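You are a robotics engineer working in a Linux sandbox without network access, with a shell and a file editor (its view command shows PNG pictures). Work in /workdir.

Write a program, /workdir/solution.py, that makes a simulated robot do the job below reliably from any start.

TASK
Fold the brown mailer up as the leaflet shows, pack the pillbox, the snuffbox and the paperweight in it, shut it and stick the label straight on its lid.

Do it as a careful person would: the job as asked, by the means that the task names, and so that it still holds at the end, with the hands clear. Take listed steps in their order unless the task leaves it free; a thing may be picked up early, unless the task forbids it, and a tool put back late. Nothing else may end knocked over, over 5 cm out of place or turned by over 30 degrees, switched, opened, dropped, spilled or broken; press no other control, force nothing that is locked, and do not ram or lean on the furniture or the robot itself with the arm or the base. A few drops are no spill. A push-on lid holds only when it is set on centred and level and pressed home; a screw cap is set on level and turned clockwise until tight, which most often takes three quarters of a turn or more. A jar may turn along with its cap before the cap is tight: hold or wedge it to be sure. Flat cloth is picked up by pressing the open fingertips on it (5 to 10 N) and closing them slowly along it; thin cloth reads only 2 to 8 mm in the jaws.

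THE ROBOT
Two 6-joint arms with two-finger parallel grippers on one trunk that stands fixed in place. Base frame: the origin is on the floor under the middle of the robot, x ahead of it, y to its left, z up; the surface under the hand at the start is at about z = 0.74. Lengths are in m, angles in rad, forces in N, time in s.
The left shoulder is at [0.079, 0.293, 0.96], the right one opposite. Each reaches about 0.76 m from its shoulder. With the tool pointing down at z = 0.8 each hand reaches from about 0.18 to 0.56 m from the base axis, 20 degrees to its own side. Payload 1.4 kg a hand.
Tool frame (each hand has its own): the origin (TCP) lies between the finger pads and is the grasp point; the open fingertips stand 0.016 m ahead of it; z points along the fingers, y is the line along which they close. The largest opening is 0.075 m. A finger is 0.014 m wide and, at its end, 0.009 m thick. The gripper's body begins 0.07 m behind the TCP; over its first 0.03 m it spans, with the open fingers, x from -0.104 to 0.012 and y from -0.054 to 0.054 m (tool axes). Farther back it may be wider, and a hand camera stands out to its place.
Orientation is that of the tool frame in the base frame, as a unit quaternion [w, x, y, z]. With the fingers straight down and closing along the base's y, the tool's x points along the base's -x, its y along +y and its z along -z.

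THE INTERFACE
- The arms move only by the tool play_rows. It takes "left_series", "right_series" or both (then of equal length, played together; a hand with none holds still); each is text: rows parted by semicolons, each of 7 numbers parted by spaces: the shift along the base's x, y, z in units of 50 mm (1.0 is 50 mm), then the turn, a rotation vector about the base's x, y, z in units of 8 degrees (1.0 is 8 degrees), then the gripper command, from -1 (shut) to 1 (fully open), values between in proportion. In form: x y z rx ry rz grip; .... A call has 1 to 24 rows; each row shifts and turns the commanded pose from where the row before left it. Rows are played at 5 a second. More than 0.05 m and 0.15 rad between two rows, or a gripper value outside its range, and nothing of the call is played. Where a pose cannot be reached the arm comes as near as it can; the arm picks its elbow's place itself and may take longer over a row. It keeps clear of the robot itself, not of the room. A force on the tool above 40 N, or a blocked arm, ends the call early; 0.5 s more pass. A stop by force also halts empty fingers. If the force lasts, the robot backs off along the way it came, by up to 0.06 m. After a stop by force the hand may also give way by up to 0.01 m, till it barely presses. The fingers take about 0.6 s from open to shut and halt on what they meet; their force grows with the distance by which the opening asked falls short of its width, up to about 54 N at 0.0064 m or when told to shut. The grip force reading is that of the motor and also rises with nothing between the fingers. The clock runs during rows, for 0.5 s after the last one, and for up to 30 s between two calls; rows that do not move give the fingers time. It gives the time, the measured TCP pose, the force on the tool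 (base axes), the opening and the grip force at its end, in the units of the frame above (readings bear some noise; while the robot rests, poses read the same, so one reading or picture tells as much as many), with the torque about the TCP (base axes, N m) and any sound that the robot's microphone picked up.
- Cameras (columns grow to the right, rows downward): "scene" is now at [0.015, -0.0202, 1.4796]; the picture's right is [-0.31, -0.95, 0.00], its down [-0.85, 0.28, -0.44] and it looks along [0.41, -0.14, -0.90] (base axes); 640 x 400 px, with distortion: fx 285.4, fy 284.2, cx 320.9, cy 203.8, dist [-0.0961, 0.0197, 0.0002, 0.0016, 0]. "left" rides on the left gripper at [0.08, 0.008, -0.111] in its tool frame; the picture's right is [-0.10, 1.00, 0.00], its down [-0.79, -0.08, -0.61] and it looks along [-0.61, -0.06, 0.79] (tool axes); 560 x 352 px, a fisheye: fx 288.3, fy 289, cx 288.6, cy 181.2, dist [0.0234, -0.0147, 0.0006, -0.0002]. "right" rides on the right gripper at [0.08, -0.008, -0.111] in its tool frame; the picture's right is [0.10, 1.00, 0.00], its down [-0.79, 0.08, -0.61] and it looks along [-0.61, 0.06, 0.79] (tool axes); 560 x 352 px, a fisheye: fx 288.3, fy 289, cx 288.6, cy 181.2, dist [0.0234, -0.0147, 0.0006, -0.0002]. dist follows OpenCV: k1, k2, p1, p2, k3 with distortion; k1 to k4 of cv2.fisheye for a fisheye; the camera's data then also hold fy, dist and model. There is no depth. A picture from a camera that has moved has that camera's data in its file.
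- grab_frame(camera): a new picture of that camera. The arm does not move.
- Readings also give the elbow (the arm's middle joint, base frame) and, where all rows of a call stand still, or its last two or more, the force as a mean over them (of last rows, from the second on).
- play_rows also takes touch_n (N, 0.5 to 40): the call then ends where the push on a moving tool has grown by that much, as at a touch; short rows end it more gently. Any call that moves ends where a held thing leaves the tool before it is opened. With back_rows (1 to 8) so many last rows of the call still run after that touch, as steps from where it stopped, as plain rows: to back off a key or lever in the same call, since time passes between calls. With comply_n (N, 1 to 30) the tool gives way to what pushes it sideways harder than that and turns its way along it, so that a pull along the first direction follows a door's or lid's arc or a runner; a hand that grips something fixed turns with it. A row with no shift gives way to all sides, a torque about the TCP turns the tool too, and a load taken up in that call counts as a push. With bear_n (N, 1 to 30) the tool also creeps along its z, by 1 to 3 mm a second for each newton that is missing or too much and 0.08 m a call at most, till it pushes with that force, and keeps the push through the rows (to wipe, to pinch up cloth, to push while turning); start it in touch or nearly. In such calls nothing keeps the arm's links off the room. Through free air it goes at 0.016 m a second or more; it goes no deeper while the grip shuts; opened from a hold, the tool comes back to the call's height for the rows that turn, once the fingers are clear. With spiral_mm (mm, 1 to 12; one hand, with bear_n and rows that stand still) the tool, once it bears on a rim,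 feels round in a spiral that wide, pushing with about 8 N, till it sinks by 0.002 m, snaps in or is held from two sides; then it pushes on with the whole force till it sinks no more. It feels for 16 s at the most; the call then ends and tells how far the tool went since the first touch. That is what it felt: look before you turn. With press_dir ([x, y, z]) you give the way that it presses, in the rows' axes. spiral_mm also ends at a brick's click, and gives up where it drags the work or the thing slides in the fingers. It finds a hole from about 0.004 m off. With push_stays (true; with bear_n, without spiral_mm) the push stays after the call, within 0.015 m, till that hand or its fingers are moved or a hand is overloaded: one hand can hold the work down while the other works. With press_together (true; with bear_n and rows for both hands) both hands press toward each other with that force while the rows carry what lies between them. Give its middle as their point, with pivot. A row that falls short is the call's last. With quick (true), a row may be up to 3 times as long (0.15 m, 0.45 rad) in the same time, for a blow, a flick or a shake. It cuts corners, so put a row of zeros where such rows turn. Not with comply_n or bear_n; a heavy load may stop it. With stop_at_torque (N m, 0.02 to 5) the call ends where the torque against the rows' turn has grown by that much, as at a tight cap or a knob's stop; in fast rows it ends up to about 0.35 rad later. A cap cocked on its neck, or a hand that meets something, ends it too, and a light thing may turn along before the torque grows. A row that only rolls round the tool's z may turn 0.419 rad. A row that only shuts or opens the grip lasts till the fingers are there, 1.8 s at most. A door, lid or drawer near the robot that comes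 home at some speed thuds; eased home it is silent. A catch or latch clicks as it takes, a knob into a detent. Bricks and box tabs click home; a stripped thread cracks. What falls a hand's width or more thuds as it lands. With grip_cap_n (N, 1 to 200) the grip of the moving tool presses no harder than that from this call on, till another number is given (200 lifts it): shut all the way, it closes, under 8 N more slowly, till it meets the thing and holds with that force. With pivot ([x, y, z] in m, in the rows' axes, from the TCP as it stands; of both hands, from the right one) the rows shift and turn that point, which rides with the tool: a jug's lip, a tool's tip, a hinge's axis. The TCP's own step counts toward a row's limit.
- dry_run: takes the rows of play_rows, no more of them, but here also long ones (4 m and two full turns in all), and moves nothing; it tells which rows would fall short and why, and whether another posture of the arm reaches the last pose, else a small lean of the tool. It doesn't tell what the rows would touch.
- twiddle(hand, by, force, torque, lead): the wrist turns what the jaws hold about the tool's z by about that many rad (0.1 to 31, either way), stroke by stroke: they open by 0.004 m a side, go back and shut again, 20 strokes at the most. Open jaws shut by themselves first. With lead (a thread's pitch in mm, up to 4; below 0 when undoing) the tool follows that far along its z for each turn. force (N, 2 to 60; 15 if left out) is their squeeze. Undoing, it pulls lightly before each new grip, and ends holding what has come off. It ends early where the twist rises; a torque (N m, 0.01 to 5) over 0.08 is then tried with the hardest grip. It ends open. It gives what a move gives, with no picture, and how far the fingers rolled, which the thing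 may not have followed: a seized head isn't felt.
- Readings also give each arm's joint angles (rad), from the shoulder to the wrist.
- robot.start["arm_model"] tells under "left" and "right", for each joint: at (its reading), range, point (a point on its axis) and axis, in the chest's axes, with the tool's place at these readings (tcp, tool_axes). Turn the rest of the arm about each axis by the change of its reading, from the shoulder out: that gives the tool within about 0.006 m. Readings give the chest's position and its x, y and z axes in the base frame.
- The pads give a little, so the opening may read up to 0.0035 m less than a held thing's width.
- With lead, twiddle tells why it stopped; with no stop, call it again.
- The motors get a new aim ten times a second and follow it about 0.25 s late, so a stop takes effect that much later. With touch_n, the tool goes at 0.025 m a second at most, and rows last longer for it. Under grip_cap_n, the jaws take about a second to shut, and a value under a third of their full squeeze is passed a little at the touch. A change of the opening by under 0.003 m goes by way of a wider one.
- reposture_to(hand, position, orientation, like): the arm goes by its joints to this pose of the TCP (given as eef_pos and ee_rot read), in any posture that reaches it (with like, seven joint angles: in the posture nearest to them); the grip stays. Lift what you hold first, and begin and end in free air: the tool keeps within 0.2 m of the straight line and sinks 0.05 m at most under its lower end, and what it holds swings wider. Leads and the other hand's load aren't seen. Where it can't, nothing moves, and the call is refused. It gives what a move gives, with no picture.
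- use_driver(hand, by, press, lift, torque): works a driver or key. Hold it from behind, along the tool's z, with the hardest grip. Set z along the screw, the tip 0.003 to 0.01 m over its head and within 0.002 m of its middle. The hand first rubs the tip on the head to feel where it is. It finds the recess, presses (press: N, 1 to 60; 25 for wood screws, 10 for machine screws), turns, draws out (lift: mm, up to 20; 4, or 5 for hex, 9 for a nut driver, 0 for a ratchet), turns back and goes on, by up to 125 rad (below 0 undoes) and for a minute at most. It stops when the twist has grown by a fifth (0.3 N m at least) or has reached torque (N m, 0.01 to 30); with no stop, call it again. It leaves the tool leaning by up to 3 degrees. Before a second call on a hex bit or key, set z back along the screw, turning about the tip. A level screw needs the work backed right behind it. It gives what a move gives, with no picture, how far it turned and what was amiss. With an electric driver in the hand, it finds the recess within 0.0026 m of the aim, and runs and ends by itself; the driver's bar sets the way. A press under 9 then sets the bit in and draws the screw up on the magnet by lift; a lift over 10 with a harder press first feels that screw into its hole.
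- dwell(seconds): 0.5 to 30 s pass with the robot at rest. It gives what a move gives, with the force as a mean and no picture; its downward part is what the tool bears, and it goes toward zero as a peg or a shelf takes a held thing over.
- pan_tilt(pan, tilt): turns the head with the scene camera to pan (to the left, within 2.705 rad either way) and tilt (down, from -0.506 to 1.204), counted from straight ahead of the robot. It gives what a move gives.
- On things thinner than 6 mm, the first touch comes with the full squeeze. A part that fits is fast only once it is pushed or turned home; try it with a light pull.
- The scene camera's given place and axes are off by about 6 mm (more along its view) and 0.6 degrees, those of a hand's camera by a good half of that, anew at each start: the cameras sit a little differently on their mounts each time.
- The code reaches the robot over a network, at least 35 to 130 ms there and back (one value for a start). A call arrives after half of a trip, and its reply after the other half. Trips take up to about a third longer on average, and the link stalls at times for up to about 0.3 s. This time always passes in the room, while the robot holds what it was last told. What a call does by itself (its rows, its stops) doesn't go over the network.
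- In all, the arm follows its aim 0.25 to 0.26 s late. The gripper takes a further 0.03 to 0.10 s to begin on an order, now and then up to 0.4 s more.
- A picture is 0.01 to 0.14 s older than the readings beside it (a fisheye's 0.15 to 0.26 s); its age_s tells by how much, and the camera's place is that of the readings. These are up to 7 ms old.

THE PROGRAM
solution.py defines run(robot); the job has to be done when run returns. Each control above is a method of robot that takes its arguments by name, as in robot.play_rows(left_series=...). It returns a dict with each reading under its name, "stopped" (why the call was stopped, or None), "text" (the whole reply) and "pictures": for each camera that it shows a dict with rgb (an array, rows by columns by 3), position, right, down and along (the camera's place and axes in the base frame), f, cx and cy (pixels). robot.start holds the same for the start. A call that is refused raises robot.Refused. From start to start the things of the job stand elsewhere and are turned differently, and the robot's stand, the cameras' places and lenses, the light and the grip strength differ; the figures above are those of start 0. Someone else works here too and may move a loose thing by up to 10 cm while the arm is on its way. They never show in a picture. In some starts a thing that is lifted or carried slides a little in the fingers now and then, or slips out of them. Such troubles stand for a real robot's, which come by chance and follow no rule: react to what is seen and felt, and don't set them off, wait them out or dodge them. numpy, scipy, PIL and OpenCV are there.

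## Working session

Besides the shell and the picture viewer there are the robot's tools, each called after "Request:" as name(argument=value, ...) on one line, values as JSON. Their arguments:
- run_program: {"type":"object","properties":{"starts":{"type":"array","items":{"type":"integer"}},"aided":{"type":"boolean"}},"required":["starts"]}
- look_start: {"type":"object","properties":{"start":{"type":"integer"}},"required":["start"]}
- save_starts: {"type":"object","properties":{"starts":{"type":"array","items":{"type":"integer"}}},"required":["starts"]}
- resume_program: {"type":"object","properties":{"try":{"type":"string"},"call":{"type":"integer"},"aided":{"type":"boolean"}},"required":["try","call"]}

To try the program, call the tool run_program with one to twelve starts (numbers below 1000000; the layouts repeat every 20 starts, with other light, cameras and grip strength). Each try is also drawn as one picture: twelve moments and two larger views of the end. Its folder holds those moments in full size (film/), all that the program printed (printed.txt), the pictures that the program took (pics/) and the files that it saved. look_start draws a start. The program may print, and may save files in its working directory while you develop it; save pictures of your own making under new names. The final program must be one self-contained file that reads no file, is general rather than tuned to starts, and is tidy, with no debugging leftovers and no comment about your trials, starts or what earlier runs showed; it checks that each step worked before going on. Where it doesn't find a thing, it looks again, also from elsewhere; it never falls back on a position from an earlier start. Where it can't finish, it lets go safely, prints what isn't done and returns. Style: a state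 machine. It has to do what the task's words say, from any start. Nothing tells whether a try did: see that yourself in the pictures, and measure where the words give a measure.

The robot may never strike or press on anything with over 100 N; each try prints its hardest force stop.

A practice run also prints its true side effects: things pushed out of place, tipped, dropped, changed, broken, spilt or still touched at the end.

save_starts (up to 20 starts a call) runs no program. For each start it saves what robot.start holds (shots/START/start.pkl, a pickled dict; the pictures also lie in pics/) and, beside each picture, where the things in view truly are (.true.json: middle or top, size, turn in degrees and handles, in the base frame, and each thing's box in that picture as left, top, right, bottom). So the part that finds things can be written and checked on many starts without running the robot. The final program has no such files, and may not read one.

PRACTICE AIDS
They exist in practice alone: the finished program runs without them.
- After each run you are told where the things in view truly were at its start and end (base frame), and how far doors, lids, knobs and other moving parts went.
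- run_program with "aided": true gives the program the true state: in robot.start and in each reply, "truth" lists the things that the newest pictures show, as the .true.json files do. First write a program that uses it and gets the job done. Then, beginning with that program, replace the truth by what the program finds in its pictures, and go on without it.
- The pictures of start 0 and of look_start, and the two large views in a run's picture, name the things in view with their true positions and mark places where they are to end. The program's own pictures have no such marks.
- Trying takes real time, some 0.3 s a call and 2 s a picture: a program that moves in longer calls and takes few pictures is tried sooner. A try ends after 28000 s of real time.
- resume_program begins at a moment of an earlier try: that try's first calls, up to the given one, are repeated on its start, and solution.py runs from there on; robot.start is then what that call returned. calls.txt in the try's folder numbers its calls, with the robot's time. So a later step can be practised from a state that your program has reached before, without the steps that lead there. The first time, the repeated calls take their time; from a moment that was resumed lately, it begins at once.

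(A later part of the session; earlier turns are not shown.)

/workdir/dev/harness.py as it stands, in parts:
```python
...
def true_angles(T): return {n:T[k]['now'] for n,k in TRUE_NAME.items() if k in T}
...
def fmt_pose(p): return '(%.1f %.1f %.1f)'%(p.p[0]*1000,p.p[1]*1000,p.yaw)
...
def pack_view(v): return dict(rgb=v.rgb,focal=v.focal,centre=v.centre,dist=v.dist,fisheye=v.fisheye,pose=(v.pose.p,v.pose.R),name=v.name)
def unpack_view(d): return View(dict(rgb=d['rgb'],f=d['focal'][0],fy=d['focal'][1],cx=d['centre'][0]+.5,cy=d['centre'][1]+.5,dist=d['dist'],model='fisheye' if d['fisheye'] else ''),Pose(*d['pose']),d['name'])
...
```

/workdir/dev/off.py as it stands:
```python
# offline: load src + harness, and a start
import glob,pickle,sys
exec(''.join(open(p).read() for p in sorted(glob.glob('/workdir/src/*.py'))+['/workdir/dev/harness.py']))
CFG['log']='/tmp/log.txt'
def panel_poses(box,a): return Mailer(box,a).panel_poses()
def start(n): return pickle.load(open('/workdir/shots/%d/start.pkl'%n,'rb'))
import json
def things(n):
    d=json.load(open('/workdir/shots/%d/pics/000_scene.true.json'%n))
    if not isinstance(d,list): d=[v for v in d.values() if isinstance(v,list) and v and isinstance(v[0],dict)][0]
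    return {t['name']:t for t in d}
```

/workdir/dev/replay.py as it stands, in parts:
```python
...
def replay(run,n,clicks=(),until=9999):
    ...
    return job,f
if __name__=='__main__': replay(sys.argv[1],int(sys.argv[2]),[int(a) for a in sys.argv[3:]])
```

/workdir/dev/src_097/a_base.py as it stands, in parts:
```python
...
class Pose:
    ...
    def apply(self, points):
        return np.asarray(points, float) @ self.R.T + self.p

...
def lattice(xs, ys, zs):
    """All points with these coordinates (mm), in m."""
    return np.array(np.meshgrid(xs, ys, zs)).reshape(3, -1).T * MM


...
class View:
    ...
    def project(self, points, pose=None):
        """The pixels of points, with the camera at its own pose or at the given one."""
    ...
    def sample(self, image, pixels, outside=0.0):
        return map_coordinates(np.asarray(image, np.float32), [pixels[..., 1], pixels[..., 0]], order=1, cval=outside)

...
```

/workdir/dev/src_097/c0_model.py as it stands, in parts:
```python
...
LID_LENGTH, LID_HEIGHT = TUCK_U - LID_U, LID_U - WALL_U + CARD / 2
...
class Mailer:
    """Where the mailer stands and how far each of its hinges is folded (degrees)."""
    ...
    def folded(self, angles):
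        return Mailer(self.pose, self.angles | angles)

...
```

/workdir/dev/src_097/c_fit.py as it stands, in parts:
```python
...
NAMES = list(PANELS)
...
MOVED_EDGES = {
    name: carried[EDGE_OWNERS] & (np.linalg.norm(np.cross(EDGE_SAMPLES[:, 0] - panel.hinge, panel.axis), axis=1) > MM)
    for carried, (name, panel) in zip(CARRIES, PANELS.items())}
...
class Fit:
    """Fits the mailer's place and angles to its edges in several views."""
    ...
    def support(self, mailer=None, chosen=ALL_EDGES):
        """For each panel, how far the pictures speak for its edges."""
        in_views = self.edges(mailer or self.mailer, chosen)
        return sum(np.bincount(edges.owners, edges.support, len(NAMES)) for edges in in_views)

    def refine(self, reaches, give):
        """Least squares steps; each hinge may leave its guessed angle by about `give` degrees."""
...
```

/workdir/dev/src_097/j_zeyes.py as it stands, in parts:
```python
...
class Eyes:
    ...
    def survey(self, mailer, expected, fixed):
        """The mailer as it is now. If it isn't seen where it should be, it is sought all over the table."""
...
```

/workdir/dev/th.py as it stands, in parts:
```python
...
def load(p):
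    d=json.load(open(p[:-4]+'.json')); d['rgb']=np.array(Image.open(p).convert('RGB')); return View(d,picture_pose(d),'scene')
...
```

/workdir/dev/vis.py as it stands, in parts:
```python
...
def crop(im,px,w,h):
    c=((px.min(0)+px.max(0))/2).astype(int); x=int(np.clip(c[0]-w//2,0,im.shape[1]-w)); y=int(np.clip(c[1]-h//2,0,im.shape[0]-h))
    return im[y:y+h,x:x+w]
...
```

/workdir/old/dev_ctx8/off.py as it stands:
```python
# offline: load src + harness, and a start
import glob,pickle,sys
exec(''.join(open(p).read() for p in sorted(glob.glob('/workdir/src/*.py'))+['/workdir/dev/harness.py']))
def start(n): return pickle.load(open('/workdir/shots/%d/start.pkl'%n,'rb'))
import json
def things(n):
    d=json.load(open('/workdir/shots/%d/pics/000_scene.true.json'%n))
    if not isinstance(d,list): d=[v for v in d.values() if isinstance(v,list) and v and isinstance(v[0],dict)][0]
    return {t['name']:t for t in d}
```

View /tmp/m.png

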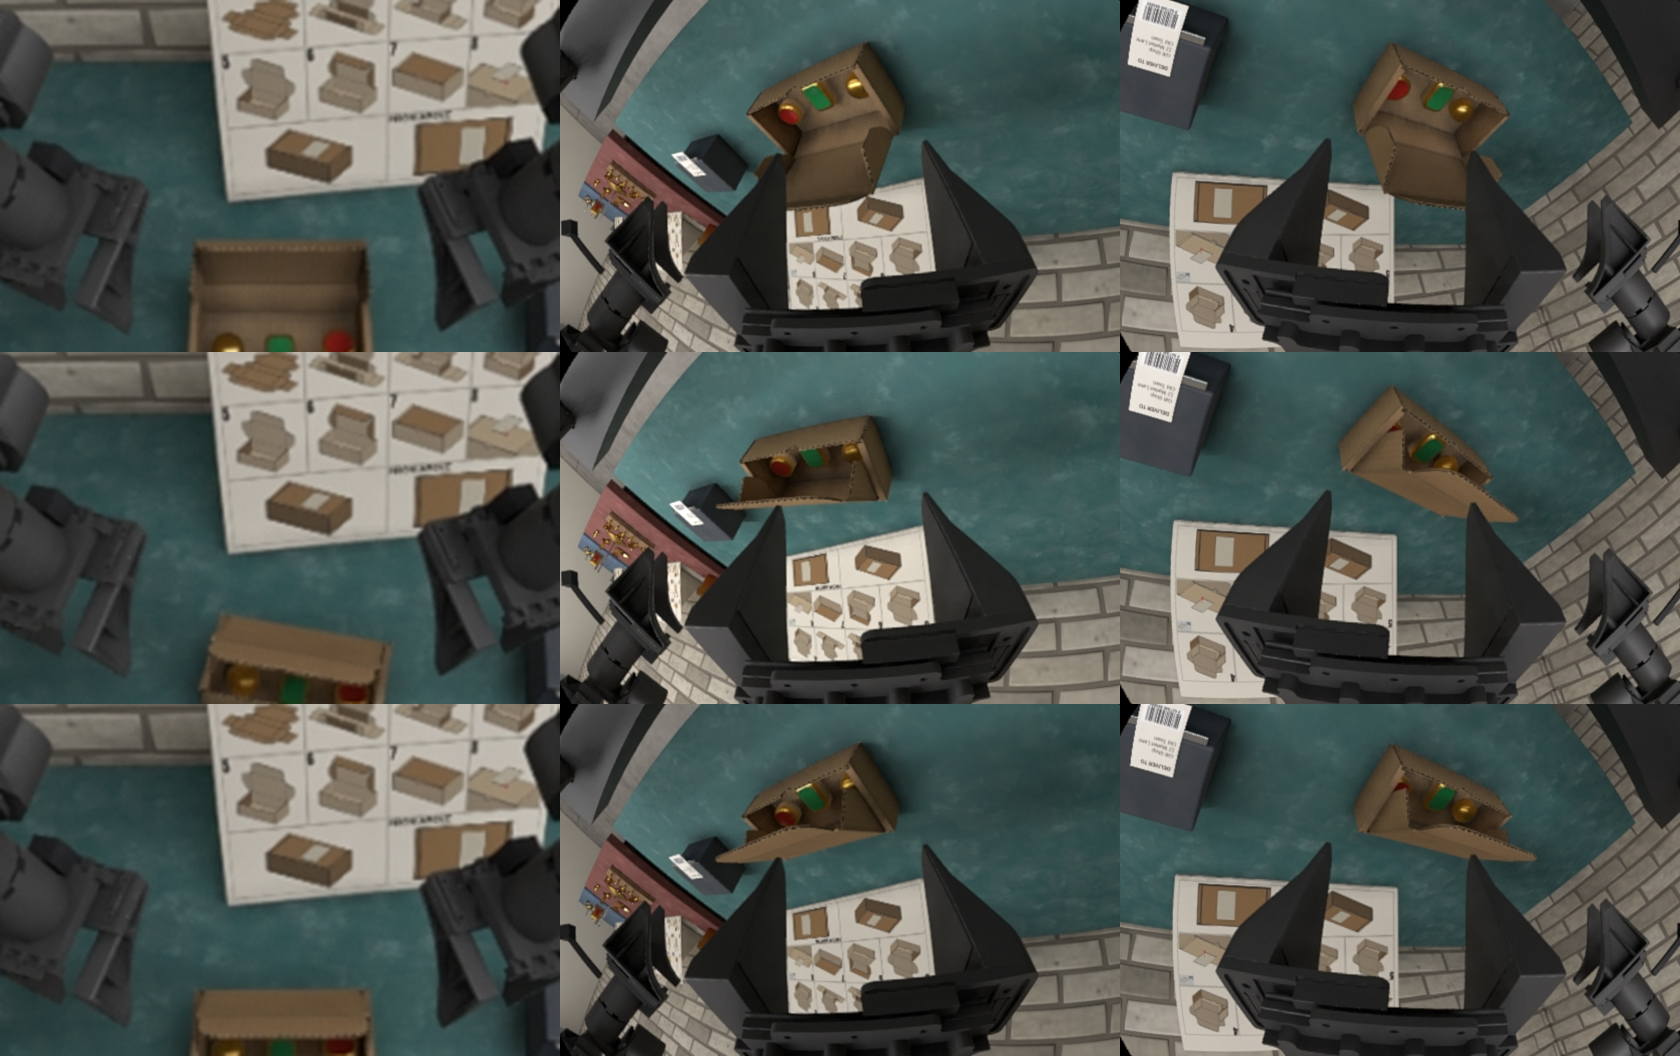

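```bash
cd /workdir; cat > /tmp/s1.py <<'E'
exec(open('/workdir/dev/replay.py').read().split("if __name__")[0])
REC=[]
_orig=_fit_mailer
def _fit_mailer(views,before,expected,fixed):
    REC.append(dict(views=[pack_view(v) for v in views],before=(before.pose,dict(before.angles)),expected=dict(expected),fixed=dict(fixed))); return _orig(views,before,expected,fixed)
try: replay('097_start1007',1007,[387,546],until=745)
except Exception as e: print(e)
pickle.dump(REC[-6:],open('/tmp/rec1007.pkl','wb'))
E
python3 /tmp/s1.py | tail -3; cat > /tmp/s2.py <<'E'
exec(open('/workdir/dev/off.py').read())
REC=pickle.load(open('/tmp/rec1007.pkl','rb'))
for d in REC:
    views=[unpack_view(v) for v in d['views']]; before=Mailer(*d['before']); ex,fx=d['expected'],d['fixed']
    m,q=_fit_mailer(views,before,ex,fx); print('before',round(before['lid']),round(before['tuck']),ex,'->',round(q),round(m['back']),round(m['lid']),round(m['tuck']),fmt_pose(m.pose))
    f=Fit(views,m,m.angles); print('   ',{n:round(s) for n,s in zip(NAMES,f.support()) if n in('lid','tuck','left wing','right wing','back','front','floor')})
    if m['lid']>80:
        for lid in range(20,95,6):
            print('    ',lid,[ (round(f.support(m.folded({'lid':lid,'tuck':t})).sum()), round(f.support(m.folded({'lid':lid,'tuck':t}),MOVED_EDGES['lid']).sum())) for t in (0,45,88)])
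E
python3 /tmp/s2.py
```

```text
shut_lid     742 q354 F=90 B=91 lid=56 tuck=4 (392.7 -2.0 0.3)
shut_lid     760 q354 F=89 B=91 lid=56 (384.6 -1.3 0.4)
shut_lid before 12 -4 {'tuck': 50, 'lid': np.float64(12.04349991413487)} -> 336 82 16 37 (391.3 2.6 0.4)
    {'floor': 49, 'front': 63, 'back': 3, 'lid': 26, 'tuck': 29, 'left wing': 19, 'right wing': 20}
before 16 37 {'front': 89, 'back': 91, 'lid': 90, 'tuck': 88} -> 283 92 89 86 (408.0 -16.4 -11.5)
    {'floor': 49, 'front': 43, 'back': 36, 'lid': 47, 'tuck': 28, 'left wing': 3, 'right wing': 0}
     20 [(79, -109), (58, -133), (66, -129)]
     26 [(112, -80), (115, -81), (140, -59)]
     32 [(197, -26), (218, -7), (225, 0)]
     38 [(222, -25), (231, -15), (221, -26)]
     44 [(273, 24), (272, 28), (274, 28)]
     50 [(287, 30), (252, 19), (279, 29)]
     56 [(269, 10), (214, -4), (252, 20)]
     62 [(227, -6), (201, -9), (238, 9)]
     68 [(201, -16), (174, -11), (238, 10)]
     74 [(192, -14), (119, -43), (231, 9)]
     80 [(131, -30), (107, -50), (243, 23)]
     86 [(128, -38), (129, -38), (282, 47)]
     92 [(146, -49), (150, -48), (294, 31)]
before 88 86 {} -> 289 91 88 86 (393.0 0.1 0.5)
    {'floor': 50, 'front': 45, 'back': 36, 'lid': 44, 'tuck': 29, 'left wing': 0, 'right wing': 3}
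     20 [(88, -112), (59, -140), (87, -121)]
     26 [(128, -73), (141, -68), (170, -43)]
     32 [(176, -49), (202, -24), (206, -22)]
     38 [(266, 11), (272, 15), (265, 7)]
     44 [(312, 40), (305, 36), (305, 36)]
     50 [(294, 26), (263, 13), (282, 29)]
     56 [(281, 16), (244, 12), (265, 22)]
     62 [(238, -5), (193, -12), (250, 8)]
     68 [(215, -4), (153, -22), (258, 18)]
     74 [(172, -18), (122, -46), (264, 24)]
     80 [(127, -40), (120, -47), (269, 31)]
     86 [(139, -34), (139, -35), (294, 50)]
     92 [(152, -51), (157, -48), (298, 27)]
before 90 86 {'front': 89, 'back': 91, 'lid': 90, 'tuck': 88} -> 352 91 56 4 (430.7 28.4 5.7)
    {'floor': 49, 'front': 73, 'back': 36, 'lid': 46, 'tuck': 39, 'left wing': 14, 'right wing': 14}
before 56 4 {} -> 355 91 56 4 (392.7 -2.0 0.3)
    {'floor': 50, 'front': 74, 'back': 36, 'lid': 50, 'tuck': 40, 'left wing': 13, 'right wing': 12}
before 56 4 {'front': 89, 'back': 91, 'lid': 90, 'tuck': 88} -> 355 91 56 2 (384.6 -1.3 0.4)
    {'floor': 49, 'front': 71, 'back': 35, 'lid': 50, 'tuck': 38, 'left wing': 13, 'right wing': 12}
```

```bash
cd /workdir; cat > /tmp/s3.py <<'E'
exec(open('/workdir/dev/off.py').read())
import time
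def alt(views,m,fx):
    give=np.array([0.3 if n in fx else 12 if n in('lid','tuck') else 3 for n in NAMES]); out=[]
    for lid in (32,44,56):
        for t in (0,60):
            f=Fit(views,m.folded({'lid':lid,'tuck':t})); f.refine((8,5,3,2),give); out.append((round(f.support().sum()),round(f.mailer['lid']),round(f.mailer['tuck'])))
    return out
def noncard(views,box):
    pts=box.apply(lattice(np.linspace(-40,40,17),np.linspace(-78,78,33),LID_HEIGHT+1.4)); r=[]
    for v in views:
        px=v.project(pts); k=v.sample(v.layers[...,2],px); h=v.sample(v.layers[...,3],px); sh=v.sample(v.layers[...,1],px)
        ok=h<0.5; r.append('%.2f/%.2f'%((k[ok]<0).mean(),np.std(sh[ok])))
    return r
REC=pickle.load(open('/tmp/rec1007.pkl','rb'))
for d in REC[1:3]:
    views=[unpack_view(v) for v in d['views']]; before=Mailer(*d['before']); ex,fx=d['expected'],d['fixed']
    m,q=_fit_mailer(views,before,ex,fx); t0=time.time(); print(round(q),alt(views,m,fx),time.time()-t0,noncard(views,m.pose))
for f in sorted(glob.glob('/workdir/runs/09[56]_*/snap_*survey.pkl')):
    d=pickle.load(open(f,'rb'))
    if d['expected'].get('lid')!=90 or 'tuck' not in d['expected']: continue
    views=[unpack_view(v) for v in d['views']]; before=Mailer(*d['before']); ex,fx=d['expected'],d['fixed']
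    m,q=_fit_mailer(views,before,ex,fx); A=true_angles(d['truth'])
    print(f.split('/')[3],f.split('_')[-2],'true',round(A['lid']),round(A['tuck']),'fit',round(m['lid']),round(m['tuck']),round(q),max(alt(views,m,fx)),noncard(views,m.pose),flush=True)
E
python3 /tmp/s3.py; sed -n '/^class View/,/^def /p' src/a_base.py
```

```text
283 [(199, 32, 0), (238, 32, 53), (331, 46, 4), (291, 45, 51), (277, 52, 13), (262, 51, 69)] 0.5138022899627686 ['0.00/0.40', '0.00/0.43', '0.00/0.36']
289 [(258, 37, 9), (248, 33, 48), (359, 46, 6), (310, 45, 45), (271, 56, 2), (239, 58, 59)] 0.5696067810058594 ['0.00/0.37', '0.00/0.45', '0.00/0.36']
095_start140 0480 true 92 88 fit 89 86 339 (242, 58, 11) ['0.00/0.02', '0.00/0.02', '0.00/0.02']
095_start141 0473 true 92 88 fit 87 86 339 (237, 59, 4) ['0.00/0.02', '0.00/0.03', '0.00/0.03']
095_start142 0511 true 92 88 fit 90 86 346 (225, 45, 68) ['0.00/0.02', '0.00/0.03', '0.00/0.03']
095_start143 0472 true 92 88 fit 89 87 342 (238, 50, 72) ['0.00/0.03', '0.00/0.03', '0.00/0.03']
095_start145 0597 true 93 86 fit 85 84 376 (275, 39, 0) ['0.00/0.03', '0.00/0.03', '0.00/0.03']
095_start148 0464 true 92 88 fit 90 86 349 (244, 51, 67) ['0.00/0.03', '0.00/0.03', '0.00/0.03']
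095_start149 0493 true 91 88 fit 87 88 337 (212, 60, 4) ['0.00/0.03', '0.00/0.03', '0.00/0.03']
095_start151 0478 true 91 88 fit 89 87 361 (261, 59, 6) ['0.00/0.02', '0.00/0.04', '0.00/0.02']
095_start152 0471 true 92 88 fit 90 86 342 (233, 43, 3) ['0.00/0.02', '0.00/0.03', '0.00/0.03']
095_start153 0479 true 92 88 fit 84 87 351 (256, 39, 14) ['0.00/0.02', '0.00/0.03', '0.00/0.03']
095_start158 0459 true 85 86 fit 86 75 354 (242, 58, 71) ['0.00/0.06', '0.00/0.09', '0.00/0.11']
095_start158 0475 true 85 87 fit 86 77 389 (276, 59, 61) ['0.00/0.04', '0.00/0.09', '0.00/0.09']
095_start158 0483 true 98 80 fit 93 78 407 (295, 57, 70) ['0.00/0.02', '0.00/0.03', '0.00/0.03']
095_start159 0458 true 92 88 fit 84 86 365 (264, 58, 11) ['0.00/0.03', '0.00/0.02', '0.00/0.03']
096_start160 0465 true 91 88 fit 83 88 358 (257, 59, 3) ['0.00/0.03', '0.00/0.03', '0.00/0.03']
096_start160 0475 true 91 88 fit 83 87 357 (258, 60, 0) ['0.00/0.03', '0.00/0.03', '0.00/0.03']
096_start162 0487 true 91 88 fit 89 86 360 (257, 47, 75) ['0.00/0.02', '0.00/0.02', '0.00/0.02']
096_start162 0497 true 91 88 fit 84 86 372 (278, 37, -1) ['0.00/0.02', '0.00/0.02', '0.00/0.02']
096_start164 0488 true 91 88 fit 84 87 373 (269, 59, 7) ['0.00/0.03', '0.00/0.03', '0.00/0.03']
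096_start164 0498 true 92 88 fit 84 86 364 (266, 37, -1) ['0.00/0.03', '0.00/0.03', '0.00/0.03']
096_start166 0464 true 91 88 fit 90 86 344 (240, 46, 72) ['0.00/0.02', '0.00/0.02', '0.00/0.02']
096_start166 0474 true 92 88 fit 84 86 355 (245, 59, 5) ['0.00/0.02', '0.00/0.02', '0.00/0.02']
096_start167 0483 true 91 88 fit 83 87 350 (259, 60, 3) ['0.00/0.02', '0.00/0.02', '0.00/0.03']
096_start167 0493 true 92 88 fit 84 86 350 (255, 39, 11) ['0.00/0.02', '0.00/0.02', '0.00/0.03']
096_start169 0476 true 91 88 fit 83 88 360 (258, 48, 74) ['0.00/0.03', '0.00/0.03', '0.00/0.03']
096_start169 0486 true 91 88 fit 83 87 362 (266, 36, -2) ['0.00/0.02', '0.00/0.02', '0.00/0.03']
096_start170 0465 true 91 88 fit 83 87 363 (257, 36, 1) ['0.00/0.03', '0.00/0.03', '0.00/0.03']
096_start170 0475 true 93 86 fit 85 85 362 (259, 38, -1) ['0.00/0.03', '0.00/0.03', '0.00/0.03']
096_start172 0469 true 91 88 fit 88 87 335 (241, 47, 74) ['0.00/0.02', '0.00/0.02', '0.00/0.02']
096_start172 0479 true 92 88 fit 87 86 347 (246, 60, 3) ['0.00/0.02', '0.00/0.02', '0.00/0.02']
096_start174 0457 true 91 88 fit 91 86 377 (258, 47, 76) ['0.00/0.02', '0.00/0.02', '0.00/0.02']
096_start174 0467 true 92 88 fit 83 86 362 (260, 61, -1) ['0.00/0.02', '0.00/0.03', '0.00/0.03']
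096_start176 0475 true 91 88 fit 83 88 361 (254, 59, 4) ['0.00/0.02', '0.00/0.02', '0.00/0.02']
096_start176 0485 true 92 88 fit 84 86 363 (264, 37, 0) ['0.00/0.02', '0.00/0.03', '0.00/0.02']
096_start177 0468 true 91 88 fit 90 87 346 (246, 47, 72) ['0.00/0.03', '0.00/0.03', '0.00/0.02']
096_start177 0478 true 93 88 fit 86 85 346 (240, 60, 7) ['0.00/0.03', '0.00/0.03', '0.00/0.03']
096_start178 0501 true 91 88 fit 83 87 366 (261, 59, 7) ['0.00/0.02', '0.00/0.02', '0.00/0.03']
096_start178 0511 true 91 88 fit 83 86 359 (255, 59, 8) ['0.00/0.02', '0.00/0.02', '0.00/0.03']
class View:
    """A picture with its lens and the pose of its camera. Its colours are balanced by those of the table."""

    def __init__(self, picture, pose, name):
        self.rgb = np.asarray(picture['rgb'])
        self.height, self.width = self.rgb.shape[:2]
        self.focal = np.array([picture['f'], picture.get('fy', picture['f'])], float)
        self.centre = np.array([picture['cx'], picture['cy']], float) - 0.5
        self.dist = np.array(picture.get('dist', np.zeros(5)), float)
        self.fisheye = picture.get('model') == 'fisheye'
        self.pose, self.name = pose, name
        smooth = gaussian_filter(self.rgb.astype(np.float32), (0.5, 0.5, 0))
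        sparse = smooth[::4, ::4].reshape(-1, 3)
        green = sparse[sparse[:, 1] > 1.15 * sparse[:, 0] + 3]
        if len(green) > 300:
            smooth *= TABLE_COLOUR / np.median(green, axis=0)
        self.light = smooth.sum(axis=2) + 12
        self.warmth = smooth[..., 0] - smooth[..., 1]
        self.red = self.warmth / self.light
        self.yellow = (smooth[..., 1] - smooth[..., 2]) / self.light
        self.card = (self.red > 0.025) & (self.red < 0.17) & (self.yellow > 0.03) & (self.yellow < 0.2)
        self.table = (self.red < -0.05) & (self.yellow < 0.13)
        tint = self.red + self.yellow
        plain = (np.abs(self.red) < 0.035) & (tint < 0.06)
        robot = cv2.dilate(cv2.erode(np.uint8(plain & (self.light < 330)), np.ones((4, 4))), np.ones((7, 7)))
        kind = (self.card & (tint > 0.085)) * 1.0 - (self.table | plain & (self.light > 400))
        self.layers = np.float32(np.dstack([tint, np.log(self.light), kind, robot]))
        self.joints = None

    def project(self, points, pose=None):
        """The pixels of points, with the camera at its own pose or at the given one."""
        X = (pose or self.pose).local(points)
        d = self.dist
        if self.fisheye:
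            r = np.hypot(X[..., 0], X[..., 1]) + 1e-12
            angle = np.arctan2(r, X[..., 2])
            a2 = angle * angle
            xy = X[..., :2] * (angle * (1 + a2 * (d[0] + a2 * (d[1] + a2 * (d[2] + a2 * d[3])))) / r)[..., None]
        else:
            z = np.maximum(X[..., 2], 1e-3)
            a, b = X[..., 0] / z, X[..., 1] / z
            r2 = np.minimum(a * a + b * b, 4)
            k = 1 + r2 * (d[0] + r2 * (d[1] + r2 * d[4]))
            xy = np.stack([a * k + 2 * d[2] * a * b + d[3] * (r2 + 2 * a * a),
                           b * k + d[2] * (r2 + 2 * b * b) + 2 * d[3] * a * b], axis=-1)
        return xy * self.focal + self.centre

    def rays(self, pixels):
        K = np.array([[self.focal[0], 0, self.centre[0]], [0, self.focal[1], self.centre[1]], [0, 0, 1]])
        undistort = cv2.fisheye.undistortPoints if self.fisheye else cv2.undistortPoints
        xy = undistort(np.asarray(pixels, float).reshape(-1, 1, 2), K, self.dist).reshape(-1, 2)
        return unit(np.c_[xy, np.ones(len(xy))]) @ self.pose.R.T

    def on_level(self, pixels, z):
        """Where the rays of these pixels meet the level plane at height z."""
        rays = self.rays(pixels)
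        return self.pose.p + rays * ((z - self.pose.p[2]) / rays[:, 2])[:, None]

    def sample(self, image, pixels, outside=0.0):
        return map_coordinates(np.asarray(image, np.float32), [pixels[..., 1], pixels[..., 0]], order=1, cval=outside)

    def normals(self, points, tangents, pose=None):
        """Pixels of edge points, and the unit normals of their edges in the picture."""
        pixels = self.project(points, pose)
        along = self.project(points + 1e-4 * tangents, pose) - pixels
        along /= np.linalg.norm(along, axis=1, keepdims=True) + 1e-12
        return pixels, np.c_[along[:, 1], -along[:, 0]]


def finger_outline():
```

```bash
cd /workdir; python3 - <<'E'
from PIL import Image
d='runs/097_start1007/pics/'
M=Image.new('RGB',(1800,704))
M.paste(Image.open(d+'707_scene.png').convert('RGB').crop((230,110,430,290)).resize((780,704),Image.LANCZOS),(0,0))
M.paste(Image.open(d+'709_left.png').convert('RGB').crop((100,0,440,240)).resize((1000,704),Image.LANCZOS),(790,0))
M.save('/tmp/m.png')
E
python3 - <<'E'
L=open('/workdir/runs/097_start1007/calls.txt').read().split('\n')
g=[i for i,l in enumerate(L) if 'grab' in l]
import glob
pics=sorted(f for f in glob.glob('/workdir/runs/097_start1007/pics/*.png') if '/000_' not in f)
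M={int(p.split('/')[-1].split('_')[0]):i for p,i in zip(pics,g)}
print(len(g),len(pics)); print('\n'.join(L[M[686]:M[716]+1]))
E
grep -n -A24 "fold_tuck:1[0-9]" runs/096_start167/log.txt | tail -42 | cut -c1-200
```

```text
189 189
650 1267.2 s grab_frame
651 1272.8 s play_rows
652 1273.7 s play_rows
653 1274.6 s play_rows
654 1278.5 s play_rows
655 1283.2 s dwell
656 1285.3 s play_rows
657 1286.3 s play_rows
658 1287.8 s play_rows
659 1292.0 s play_rows
660 1292.1 s grab_frame
661 1293.0 s play_rows
662 1293.2 s grab_frame
663 1293.5 s grab_frame
664 1299.8 s play_rows
665 1303.2 s play_rows
666 1306.3 s play_rows
667 1307.7 s play_rows
668 1309.6 s play_rows
669 1311.8 s play_rows
670 1314.9 s play_rows
671 1315.0 s grab_frame
672 1315.9 s play_rows
673 1316.1 s grab_frame
674 1317.8 s play_rows
675 1320.1 s play_rows
676 1323.7 s play_rows
677 1323.8 s grab_frame
678 1324.7 s play_rows
679 1324.9 s grab_frame
680 1325.0 s grab_frame
411:  441 fold_tuck:11  r[ 55  36 164] d[ 1 -1  0] g44 | F=89 B=83 lid=8 tuck=-1 Lw=84 Rw=86 | (394.1 -0.3 3.3)
412:  442 fold_tuck:12  r[ 54  36 162] d[ 2 -1  1] g2 | F=89 B=83 lid=10 Lw=84 Rw=86 | (394.7 -0.7 3.3)
413:  443 fold_tuck:13  r[ 54  36 163] d[ 2 -1  1] g2 | F=89 B=83 lid=10 Lw=84 Rw=86 | (394.7 -0.7 3.3)
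414:  444 fold_tuck:14  r[ 47  36 153] d[ 2 -1  5] g2 | F=89 B=83 lid=13 tuck=76 Lw=84 Rw=86 | (396.6 0.1 3.4) t2
415:  446 fold_tuck:16  r[ 49  38 160] d[ 2 -3  2] g2 | F=89 B=83 lid=10 tuck=42 Lw=84 Rw=86 | (396.0 0.1 2.9)
416:  447 fold_tuck:17  r[ 49  37 160] d[ 2 -2  1] g30 | F=89 B=83 lid=10 tuck=42 Lw=84 Rw=86 | (395.7 0.0 2.9)
417:  448 fold_tuck:18  r[  5  34 206] d[2 1 0] g30 | F=89 B=83 lid=10 tuck=42 Lw=84 Rw=86 | (395.7 0.0 2.9)
418-  449 fly:3  l[-73 160 220] d[3 0 0] g75 r[-71 160 218] d[1 0 2] g74 | F=89 B=83 lid=10 tuck=42 Lw=84 Rw=86 | (395.7 -0.1 2.8)
419-  451 look:2  l[-73 160 220] d[3 0 0] g75 | F=89 B=83 lid=10 tuck=42 Lw=84 Rw=86 | (395.7 -0.1 2.8)
420-  SEEN q329 1.5s F=89 B=82 lid=12 tuck=41 Lw=82 Rw=87 (392.4 2.5 2.7) err(-3 3 -0.2) 
421-== fold_tuck from call 440 t=886 real=1577: F=89 B=83 lid=10 tuck=42 LFe=89 LBe=90 Lw=84 Lo=90 Lt=85 Li=94 RFe=89 RBe=89 Rw=86 Ro=90 Rt=84 Ri=95 | (395.7 -0.1 2.8)
422-  454 hold_down:7  l[-63  51   3] d[ 3 -3  1] g0 | F=89 B=83 lid=10 tuck=42 Lw=84 Rw=86 | (395.9 -0.2 2.9)
423-  455 wedge_tuck:11  r[ 55   5 193] d[2 0 1] g62 | F=89 B=83 lid=10 tuck=42 Lw=84 Rw=86 | (396.1 -0.2 3.1)
424-  456 wedge_tuck:12  r[ 24   7 131] d[-5 -2  2] g34 | F=89 B=83 lid=25 tuck=120 Lw=84 Rw=86 | (396.0 -0.2 3.0)
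425-  FELT [  7 121  27  36]
426-  FELT [  7 121  27  36]
427-  FELT [  7 121  27  36]
428-  457 wedge_tuck:3  r[ 26   7 130] d[-7 -2  3] g27 | F=89 B=84 lid=21 tuck=129 Lw=84 Rw=86 | (396.0 -0.2 3.1)
429-FORCED
430-  FELT [  9 129  27  31]
431-  FELT [  9 129  27  31]
432-  458 lower_lid:17  r[ -4   7 113] d[13 -2 10] g38 | F=89 B=84 lid=29 tuck=123 Lw=84 Rw=86 | (395.1 -0.7 2.3)
433-  FELT [ 31 115  32  34]
434-  FELT [ 31 115  32  34]
435-   [call 459] stopped in row 1 (right hand): the held thing left the tool; the commanded pose is now the measured one ['stopped in row 1 (right hand): the held thing left the tool; the commanded p
436-  462 lower_lid:17  l[-62  51   3] d[ 2 -3  1] g0 r[-23   7  93] d[ 9 -2  7] g35 | F=89 B=91 lid=50 tuck=123 Lw=88 Rw=88 | (395.3 -0.7 1.4)
437-  462 lower_lid:17  r[-23   7  93] d[ 9 -2  7] g35 | F=89 B=91 lid=50 tuck=123 Lw=88 Rw=88 | (395.3 -0.7 1.4)
438-  FELT [ 52 112  27  32]
439-  463 close_lid:12  l[-86  95  63] d[-2  0 -1] g0 | F=89 B=91 lid=50 tuck=123 Lw=88 Rw=88 | (395.2 -0.7 1.4)
440-  464 fly:3  l[-72 161 220] d[ 2 -1  0] g75 | F=89 B=91 lid=50 tuck=123 Lw=88 Rw=88 | (395.0 -0.6 1.6)
441-  466 look:2  l[-72 161 220] d[ 2 -1  0] g75 | F=89 B=91 lid=50 tuck=123 Lw=88 Rw=88 | (395.0 -0.6 1.6)
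```

View /tmp/m.png

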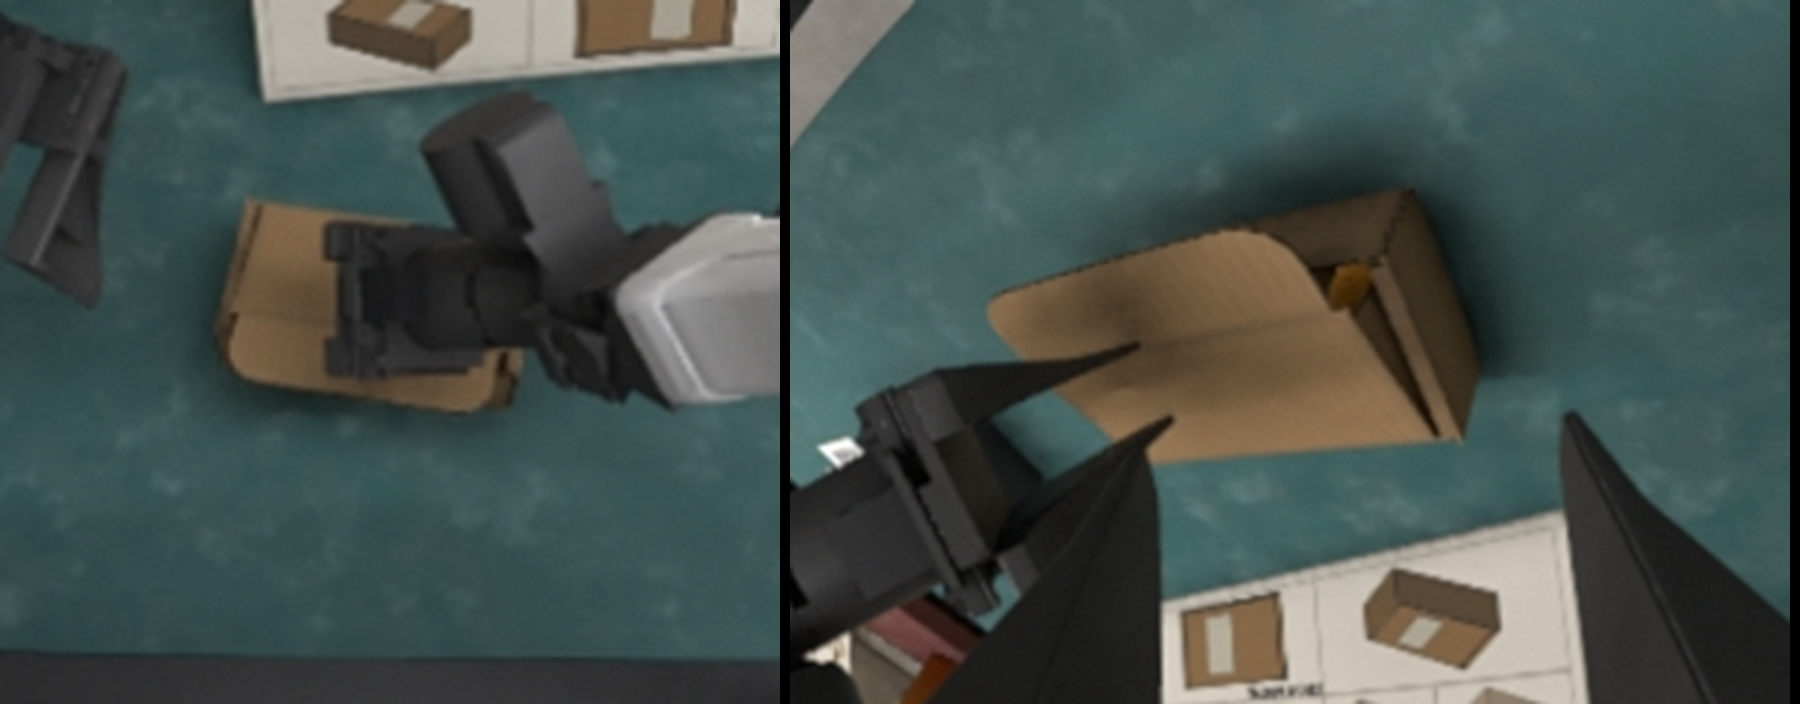

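```bash
cd /workdir; python3 dev/replay.py 097_start1007 1007 387 546 2>&1 | head -32; cat src/d_calib.py; sed -n '/^class Arm/,/^class View/p' src/a_base.py
```

```text
find_blank left 8 res [0.4 0.5 1.1 0.2 1.  0.8 0.5 0.7] mount [ 2.5 -2.3 -3.2 -0.  -0.   0.2] err [-23.6   8.4  -1.    0.2  -0.9  -0.2   0.4  -0.2   0.5  -3.6   0.3   0. ]
left 8 res [0.4 0.5 1.1 0.2 1.  0.8 0.5 0.7] mount [ 2.5 -2.3 -3.2 -0.  -0.   0.2] err [-23.6   8.4  -1.    0.2  -0.9  -0.2   0.4  -0.2   0.5  -3.6   0.3   0. ]
right 8 res [0.6 0.7 0.8 0.3 1.1 0.9 0.7 0.8] mount [ 1.8  3.4 -5.8  0.  -0.  -0.1] err [ 1.1  9.6 -2.6 -0.2 -1.1 -0.1 -0.2  0.2  0.7  3.1  0.9 -0.7]
find_label clear_table clear_table     109 q224  (284.8 -22.6 -4.7)
clear_table     118 q230  (300.2 19.5 -1.1)
centre_blank     136 q212 B=27 (299.5 20.0 -1.1)
lift_back_wall     150 q219 B=92 lid=15 LBe=-22 RBe=-22 (299.4 19.1 -1.2)
raise_back_wall     159 q225 B=89 lid=12 LBe=-22 RBe=-22 (416.4 29.6 -0.5)
make_room     179 q215 B=80 lid=12 LBe=-20 RBe=-19 (459.8 25.5 -2.6)
lift_front_wall     187 q219 B=80 lid=11 LBe=-19 RBe=-19 (416.8 31.2 -1.0)
make_room     207 q238 F=48 B=80 lid=10 LBe=-19 RBe=-18 (404.3 28.8 -1.5)
lift_front_wall     221 q319 F=85 B=80 lid=10 LFe=-6 LBe=-18 RFe=-7 RBe=-18 (404.6 28.8 -1.4)
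raise_front_wall     235 q309 F=87 B=80 lid=10 LFe=-13 LBe=-18 RFe=-13 RBe=-17 (405.1 28.8 -1.4)
raise_front_wall     254 q333 F=83 B=83 lid=12 LFe=-12 LBe=-18 RFe=88 RBe=88 (404.8 30.2 -1.1)
fold_ears     272 q356 F=82 B=79 lid=11 LFe=88 LBe=86 RFe=89 RBe=88 (404.7 29.2 -1.4)
fold_ears     287 q334 F=88 B=87 lid=10 (405.3 29.0 -1.3)
fold_sides     299 q337 F=88 B=87 lid=11 Rt=18 (406.3 28.7 -1.0)
fold_sides     311 q324 F=88 B=87 lid=11 Ro=45 Rt=23 Ri=-7 (406.5 28.3 -1.2)
fold_sides     335 q332 F=88 B=86 lid=10 Ro=51 Rt=52 Ri=44 (419.5 25.6 -5.7)
fold_sides     349 q333 F=88 B=87 lid=10 Ro=51 Rt=52 Ri=44 (419.2 26.7 -5.6)
fold_sides     363 q331 F=88 B=87 lid=10 Ro=51 Rt=52 Ri=43 (419.8 26.2 -5.6)
fold_sides     390 q318 F=88 B=88 lid=11 Ro=90 Rt=86 Ri=102 (439.6 26.6 -8.1)
fold_sides     399 q311 F=88 B=88 lid=10 (413.3 29.8 0.1)
fold_sides     411 q308 F=88 B=88 lid=10 Lt=18 (413.1 29.9 -0.5)
fold_sides     423 q295 F=88 B=88 lid=10 Lo=45 Lt=20 (412.8 29.7 -0.5)
fold_sides     437 q294 F=91 B=88 lid=10 Lo=45 Lt=20 (412.7 29.8 -0.5)
fold_sides     460 q262 F=91 B=87 lid=10 Lo=51 Lt=48 Li=10 (484.6 -51.3 19.3)
    465 q291 F=91 B=87 lid=11 Lo=50 Lt=48 Li=11 (484.5 -52.8 19.2)
fold_sides     474 q306 F=87 B=86 lid=10 Lo=50 Lt=48 Li=11 (410.0 30.4 0.1)
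fold_sides     488 q293 F=90 B=87 lid=11 Lo=50 Lt=48 Li=11 (407.6 31.1 1.1)
fold_sides     514 q307 F=87 B=87 lid=12 Lo=52 Lt=48 Li=65 (425.2 34.8 5.0)
fold_sides     528 q305 F=91 B=86 lid=12 Lo=52 Lt=48 Li=64 (424.9 34.0 5.0)


# ------------------------------------------------------------- calibration

PARK = {'left': Pose((0.24, 0.40, 0.97), DOWN), 'right': Pose((0.24, -0.40, 0.97), DOWN)}
CALIBRATION_VIEWS = [(0, 0, 0, 0.30), (45, 25, -90, 0.27), (90, 0, 0, 0.29), (70, 30, 180, 0.25),
                     (0, 30, -90, 0.25), (-60, 30, -120, 0.26), (-70, 10, -90, 0.28), (20, 15, 150, 0.27)]


def park(rig):
    rig.fly(PARK)


def let_go(rig):
    """Take the pushes off, set down what is held, and draw both hands back and away."""
    for hand in HANDS:
        try:
            rig.move(hand, [Leg(None, push=NO_PUSH)])
            tip = rig.aimed(hand)
            if rig.row[hand].gap == 0 and rig.opening(hand) > 0.025:
                rig.move(hand, [tip.shifted((TABLE_Z + 0.006 - tip.p[2]) * EZ)], touch_n=8)
            rig.grip(hand, min(rig.opening(hand) + 0.012, OPENING), grip_cap_n=200)
            rig.move(hand, [rig.aimed(hand) * Pose((0, 0, -0.04))])
        except (OutOfReach, rig.robot.Refused):
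            rig.settle(hand)
    with suppress(OutOfReach, rig.robot.Refused):
        park(rig)


def looking_at(hand, target, yaw, lean, towards, distance):
    """The tip pose that has the target in its camera's view; angles are given for the right hand."""
    R = attitude(-SIDE[hand] * yaw, lean, -SIDE[hand] * towards)
    return Pose(target - R @ (np.array([-0.42, 0, 0.907]) * distance + (0.08, 0, -0.127)), R)


def calibrate_hand(rig, hand, blank):
    """Find an arm's errors and its camera's mount by looking at the flat blank from several sides."""
    arm, views = rig.arms[hand], []
    target = blank.apply((0.05, 0.04 * SIDE[hand], 0))
    target[0] = np.clip(target[0], 0.35, 0.42)
    for spec in CALIBRATION_VIEWS:
        pose = looking_at(hand, target, *spec)
        pose.p[0] = max(pose.p[0], 0.28)
        nearby = (pose.shifted(SIDE[hand] * aside * EY) for aside in (0, 0.04, 0.08, 0.12))
        pose = next((pose for pose in nearby if arm.room(pose) > 0), None)
        if pose is None:
            continue
        rig.play({hand: rig.swing(hand, pose, OPENING)})
        view = rig.look(hand, steady=True)
        views.append(view)
        seen = search_blank(view, blank, 0.045, blank.yaw + np.arange(-8, 9, 2))
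        camera, weight = camera_from_blank(view, blank, blank * seen.inverse() * view.pose)
        if camera is not None:
            arm.sightings.append((view.joints, camera, weight))
            arm.calibrate()
    arm.mount = fit_mount(views, arm.given_mount)
    if len(arm.sightings) < 5 or arm.calibrate().max() > 3:
        arm.forget()
class Arm:
    """One arm's kinematics, as read and as it really is. All poses are those of the fingertips."""

    def __init__(self, hand, start):
        model, chest = start['arm_model'][hand], np.array(start['chest position'])
        self.hand = hand
        self.home = np.array(model['at'])[JOINTS]
        self.limits = np.array(model['range'])[JOINTS]
        self.points = np.array(model['point'])[JOINTS] + chest
        self.axes = unit(np.array(model['axis'])[JOINTS])
        axes = Rotation.from_matrix(np.array(model['tool_axes']).T).as_matrix()
        self.home_tip = Pose(np.array(model['tcp']) + chest, axes) * TIP
        self.given_mount = self.home_tip.inverse() * picture_pose(start['pictures'][hand])
        self.forget()

    def forget(self):
        self.mount = self.given_mount
        self.errors = np.zeros(len(ERROR_SPREAD))
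        self.sightings = []

    def chain(self, q):
        """Tip pose, joint points and joint axes of the ideal arm."""
        R, t = np.eye(3), np.zeros(3)
        points, axes = np.empty((6, 3)), np.empty((6, 3))
        for j in range(6):
            points[j], axes[j] = R @ self.points[j] + t, R @ self.axes[j]
            R = R @ turn(self.axes[j] * (q[j] - self.home[j]))
            t = points[j] - R @ self.points[j]
        return Pose(t, R) * self.home_tip, points, axes

    def read_pose(self, q):
        return self.chain(q)[0]

    def sag(self, q):
        """How far the joints give under the arm's own weight."""
        tip, points, axes = self.chain(q)
        centres = np.vstack([(points[1:-1] + points[2:]) / 2, tip.apply((-0.04, 0, -0.126))])
        torque = np.zeros(6)
        for j in range(1, 6):
            lever = LINK_MASS[j - 1:] @ (centres[j - 1:] - points[j])
            torque[j] = 9.81 * (axes[j, 1] * lever[0] - axes[j, 0] * lever[1])
        return JOINT_FLEX * torque + JOINT_PLAY * np.tanh(torque / 0.05)

    def true_pose(self, q, errors=None, sag=None):
        """Where the tip really is at these joint readings."""
        e = self.errors if errors is None else errors
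        tilt = turn(e[3:6])
        base = Pose(e[:3] + self.points[0] - tilt @ self.points[0], tilt)
        sag = self.sag(q) if sag is None else sag
        return base * self.read_pose(q + e[6:12] + sag) * Pose(e[12:15], turn(e[15:18]))

    def solve(self, goal, q, true=True, margin=0.02):
        """Joint readings that put the tip at the goal, and what is left over (m).

        At a joint's limit, the tip's place goes before its attitude.
        """
        q, low, high = np.array(q, float), self.limits[:, 0] + margin, self.limits[:, 1] - margin
        if true:
            low[2] = LEAST_ELBOW
        for _ in range(40):
            tip, points, axes = self.chain(q)
            miss = (self.true_pose(q) if true else tip).step_to(goal)
            J, free = np.vstack([np.cross(axes, tip.p - points).T, axes.T]), np.ones(6, bool)
            while True:
                weight = np.repeat([1, 0.15 if free.all() else 0.025], 3)
                A = weight[:, None] * J * free
                step = np.linalg.solve(A.T @ A + 1e-5 * np.eye(6), A.T @ (weight * miss))
                halted = free & ((q <= low) & (step < 0) | (q >= high) & (step > 0))
                if not halted.any():
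                    break
                free &= ~halted
            if np.abs(step).max() < 5e-5:
                break
            q = np.clip(q + step * min(1.0, 0.4 / np.abs(step).max()), low, high)
        return q, float(np.linalg.norm(miss * np.repeat([1, 0.012], 3)))

    def room(self, pose):
        """How far (m) the hand is, at this pose, from the joints' limits, the robot's trunk and the table."""
        q, miss = self.solve(pose, self.home)
        hull = self.read_pose(q).apply(HAND_HULL)
        joints = min(np.min(q - self.limits[:, 0]), np.min(self.limits[:, 1] - q), q[2] - LEAST_ELBOW)
        return min(0.12 * joints - 10 * miss, np.maximum(hull[:, 0] - TRUNK_X, hull[:, 2] - TRUNK_Z).min(),
                   pose.apply(HAND_HULL)[:, 2].min() - TABLE_Z - 0.004)

    def calibrate(self):
        """Fit the arm's errors to all camera poses that were measured so far. Tells how far each is missed."""
        sags = [self.sag(q) for q, _, _ in self.sightings]

        def residuals(errors):
            parts = [errors / ERROR_SPREAD]
            for (q, camera, weight), sag in zip(self.sightings, sags):
                parts.append(weight @ camera.step_to(self.true_pose(q, errors, sag) * self.mount))
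            return np.concatenate(parts)

        fit = least_squares(residuals, self.errors, x_scale=ERROR_SPREAD, max_nfev=8)
        self.errors = fit.x
        return np.sqrt(np.mean(fit.fun[len(ERROR_SPREAD):].reshape(-1, 6) ** 2, axis=1))


# ----------------------------------------------------------------- cameras

def picture_pose(picture):
    axes = np.array([picture['right'], picture['down'], picture['along']]).T
    return Pose(picture['position'], Rotation.from_matrix(axes).as_matrix())


TABLE_COLOUR = np.float32([62, 92, 92])


class View:
```

```bash
cd /workdir; grep -n "ERROR_SPREAD\|LEAST_ELBOW\|JOINT_FLEX\|JOINT_PLAY" src/a_base.py | head; cat > /tmp/c1.py <<'E'
exec(open('/workdir/dev/replay.py').read().split("if __name__")[0])
for n in map(int,sys.argv[1:]):
    print(n); job,f=replay('097_start%d'%n,n,until=66)
    pickle.dump({h:(a.errors,a.mount) for h,a in job.rig.arms.items()},open('/tmp/cal%d.pkl'%n,'wb'))
E
ls shots | sort -n | tail -5
```

```text
119:LEAST_ELBOW = 0.38
121:JOINT_FLEX = np.array([0, 0.0005, 0, 0.009, 0.004, 0])
122:JOINT_PLAY = np.array([0, 0, 0, 0.0011, 0.002, 0.0008])
124:ERROR_SPREAD = np.r_[[0.015] * 3, [0.015] * 3, 0.02, 0.015, 0.015, 0.07, 0.035, 0.035, [0.001] * 3, [0.005] * 3]
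174:        self.errors = np.zeros(len(ERROR_SPREAD))
198:        return JOINT_FLEX * torque + JOINT_PLAY * np.tanh(torque / 0.05)
215:            low[2] = LEAST_ELBOW
237:        joints = min(np.min(q - self.limits[:, 0]), np.min(self.limits[:, 1] - q), q[2] - LEAST_ELBOW)
246:            parts = [errors / ERROR_SPREAD]
251:        fit = least_squares(residuals, self.errors, x_scale=ERROR_SPREAD, max_nfev=8)
17
18
19
1007
1019
```

Request:
save_starts(starts=[1000,1001,1003,1004,1005,1008,1011,1012,1013,1015])

```text
shots/1000: start.pkl, pics/000_scene.true.json, pics/000_right.true.json, pics/000_left.true.json
shots/1001: start.pkl, pics/000_scene.true.json, pics/000_right.true.json, pics/000_left.true.json
shots/1003: start.pkl, pics/000_scene.true.json, pics/000_right.true.json, pics/000_left.true.json
shots/1004: start.pkl, pics/000_scene.true.json, pics/000_right.true.json, pics/000_left.true.json
shots/1005: start.pkl, pics/000_scene.true.json, pics/000_right.true.json, pics/000_left.true.json
shots/1008: start.pkl, pics/000_scene.true.json, pics/000_right.true.json, pics/000_left.true.json
shots/1011: start.pkl, pics/000_scene.true.json, pics/000_right.true.json, pics/000_left.true.json
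shots/1012: start.pkl, pics/000_scene.true.json, pics/000_right.true.json, pics/000_left.true.json
shots/1013: start.pkl, pics/000_scene.true.json, pics/000_right.true.json, pics/000_left.true.json
shots/1015: start.pkl, pics/000_scene.true.json, pics/000_right.true.json, pics/000_left.true.json
```

```bash
cd /workdir; (python3 /tmp/c1.py 1000 1001 1003 1004 1005 1007 > /tmp/c1a.txt 2>&1 &) ; python3 /tmp/c1.py 1008 1011 1012 1013 1015 1019 > /tmp/c1b.txt 2>&1; sleep 5; cat /tmp/c1a.txt /tmp/c1b.txt | grep -v "^find_blank left" | cut -c1-200
```

```text
1008
left 8 res [0.4 0.7 1.1 0.3 1.  1.5 1.4 0.6] mount [-1.9  2.2 -1.4 -0.1 -0.1 -0.1] err [-9.1 -9.5 -4.8  0.3 -0.8 -0.3  0.5 -0.8  0.7 -0.3  3.9 -2.3]
right 8 res [0.4 0.8 0.7 0.4 0.8 0.2 0.4 1. ] mount [ 2.8 -1.5 -7.4  0.1 -0.1 -0.3] err [-6.1 -5.2 -0.3 -0.2 -0.6  0.1  0.1 -0.4  0.6 -1.1 -1.   0.5]
1011
left 8 res [0.8 1.1 1.2 0.4 1.4 0.8 0.7 0.7] mount [ 0.4 -2.8  3.7 -0.2  0.   0.2] err [11.  -2.7 -1.8  0.3 -0.8 -0.1  0.2 -0.3  0.6 -0.8  0.   2. ]
right 8 res [0.4 1.3 1.  0.4 1.  0.5 0.6 0.8] mount [ 3.8  0.2 -2.6  0.1 -0.   0. ] err [-3.8 -5.   1.   0.  -0.1  0.   0.  -0.8  0.6 -3.8  1.2  2.4]
1012
left 8 res [0.7 0.8 1.1 0.6 1.2 0.9 0.8 0.7] mount [-8.2 -0.7 -0.7 -0.1 -0.1  0. ] err [-8.8  6.6 -1.   0.1 -1.  -0.4  0.7  0.2  0.5 -0.8  1.6  3.5]
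right 8 res [0.6 1.1 0.7 0.5 1.3 0.8 1.  0.7] mount [-2.5 -1.9 -0.9  0.3 -0.1 -0.2] err [-13.2   3.9  -1.1  -0.2  -1.2   0.1   0.1   0.2   0.4  -0.5   1.9   4.3]
1013
left 8 res [0.8 0.7 1.1 0.3 0.8 0.7 0.7 0.8] mount [-2.7  0.9  0.4 -0.  -0.1 -0.1] err [ 0.   5.2 -2.1  0.1 -0.8  0.  -0.1 -0.3  0.7 -0.5  0.2 -2. ]
right 8 res [0.6 1.1 0.4 0.4 0.8 1.2 0.7 0.8] mount [ 0.6  0.1  1.2  0.1 -0.1 -0.1] err [24.6  6.8 -4.3 -0.2 -1.2  0.   0.   0.1  0.9  4.4 -0.3 -1.7]
1015
left 8 res [0.6 0.7 1.4 0.5 1.2 1.1 1.6 1. ] mount [ 4.3  0.6 -6.5 -0.  -0.  -0.1] err [-12.9  -5.6  -3.2   0.2  -1.   -0.1   0.2  -0.1   0.4  -1.6   1.4   3.9]
right 8 res [0.6 1.  0.8 0.5 1.1 0.7 0.6 1. ] mount [-3.8  1.4  2.7  0.  -0.  -0. ] err [-9.  -2.8  0.1  0.  -0.7  0.2  0.3 -0.1  0.5 -1.6  1.5 -2. ]
1019
left 8 res [0.6 0.9 1.  0.2 0.9 0.6 0.6 0.7] mount [-2.6  1.4  4.2 -0.1 -0.  -0. ] err [11.   4.9 -3.6  0.2 -0.9 -0.2  0.3 -0.2  0.7  2.   0.5  0.8]
right 8 res [0.5 1.  0.7 0.4 0.8 0.6 0.6 0.8] mount [ 3.1 -0.9 -0.5  0.2 -0.  -0.3] err [15.   4.3 -3.1 -0.3 -0.7 -0.  -0.1 -0.3  0.7  3.2  0.  -2.4]
```

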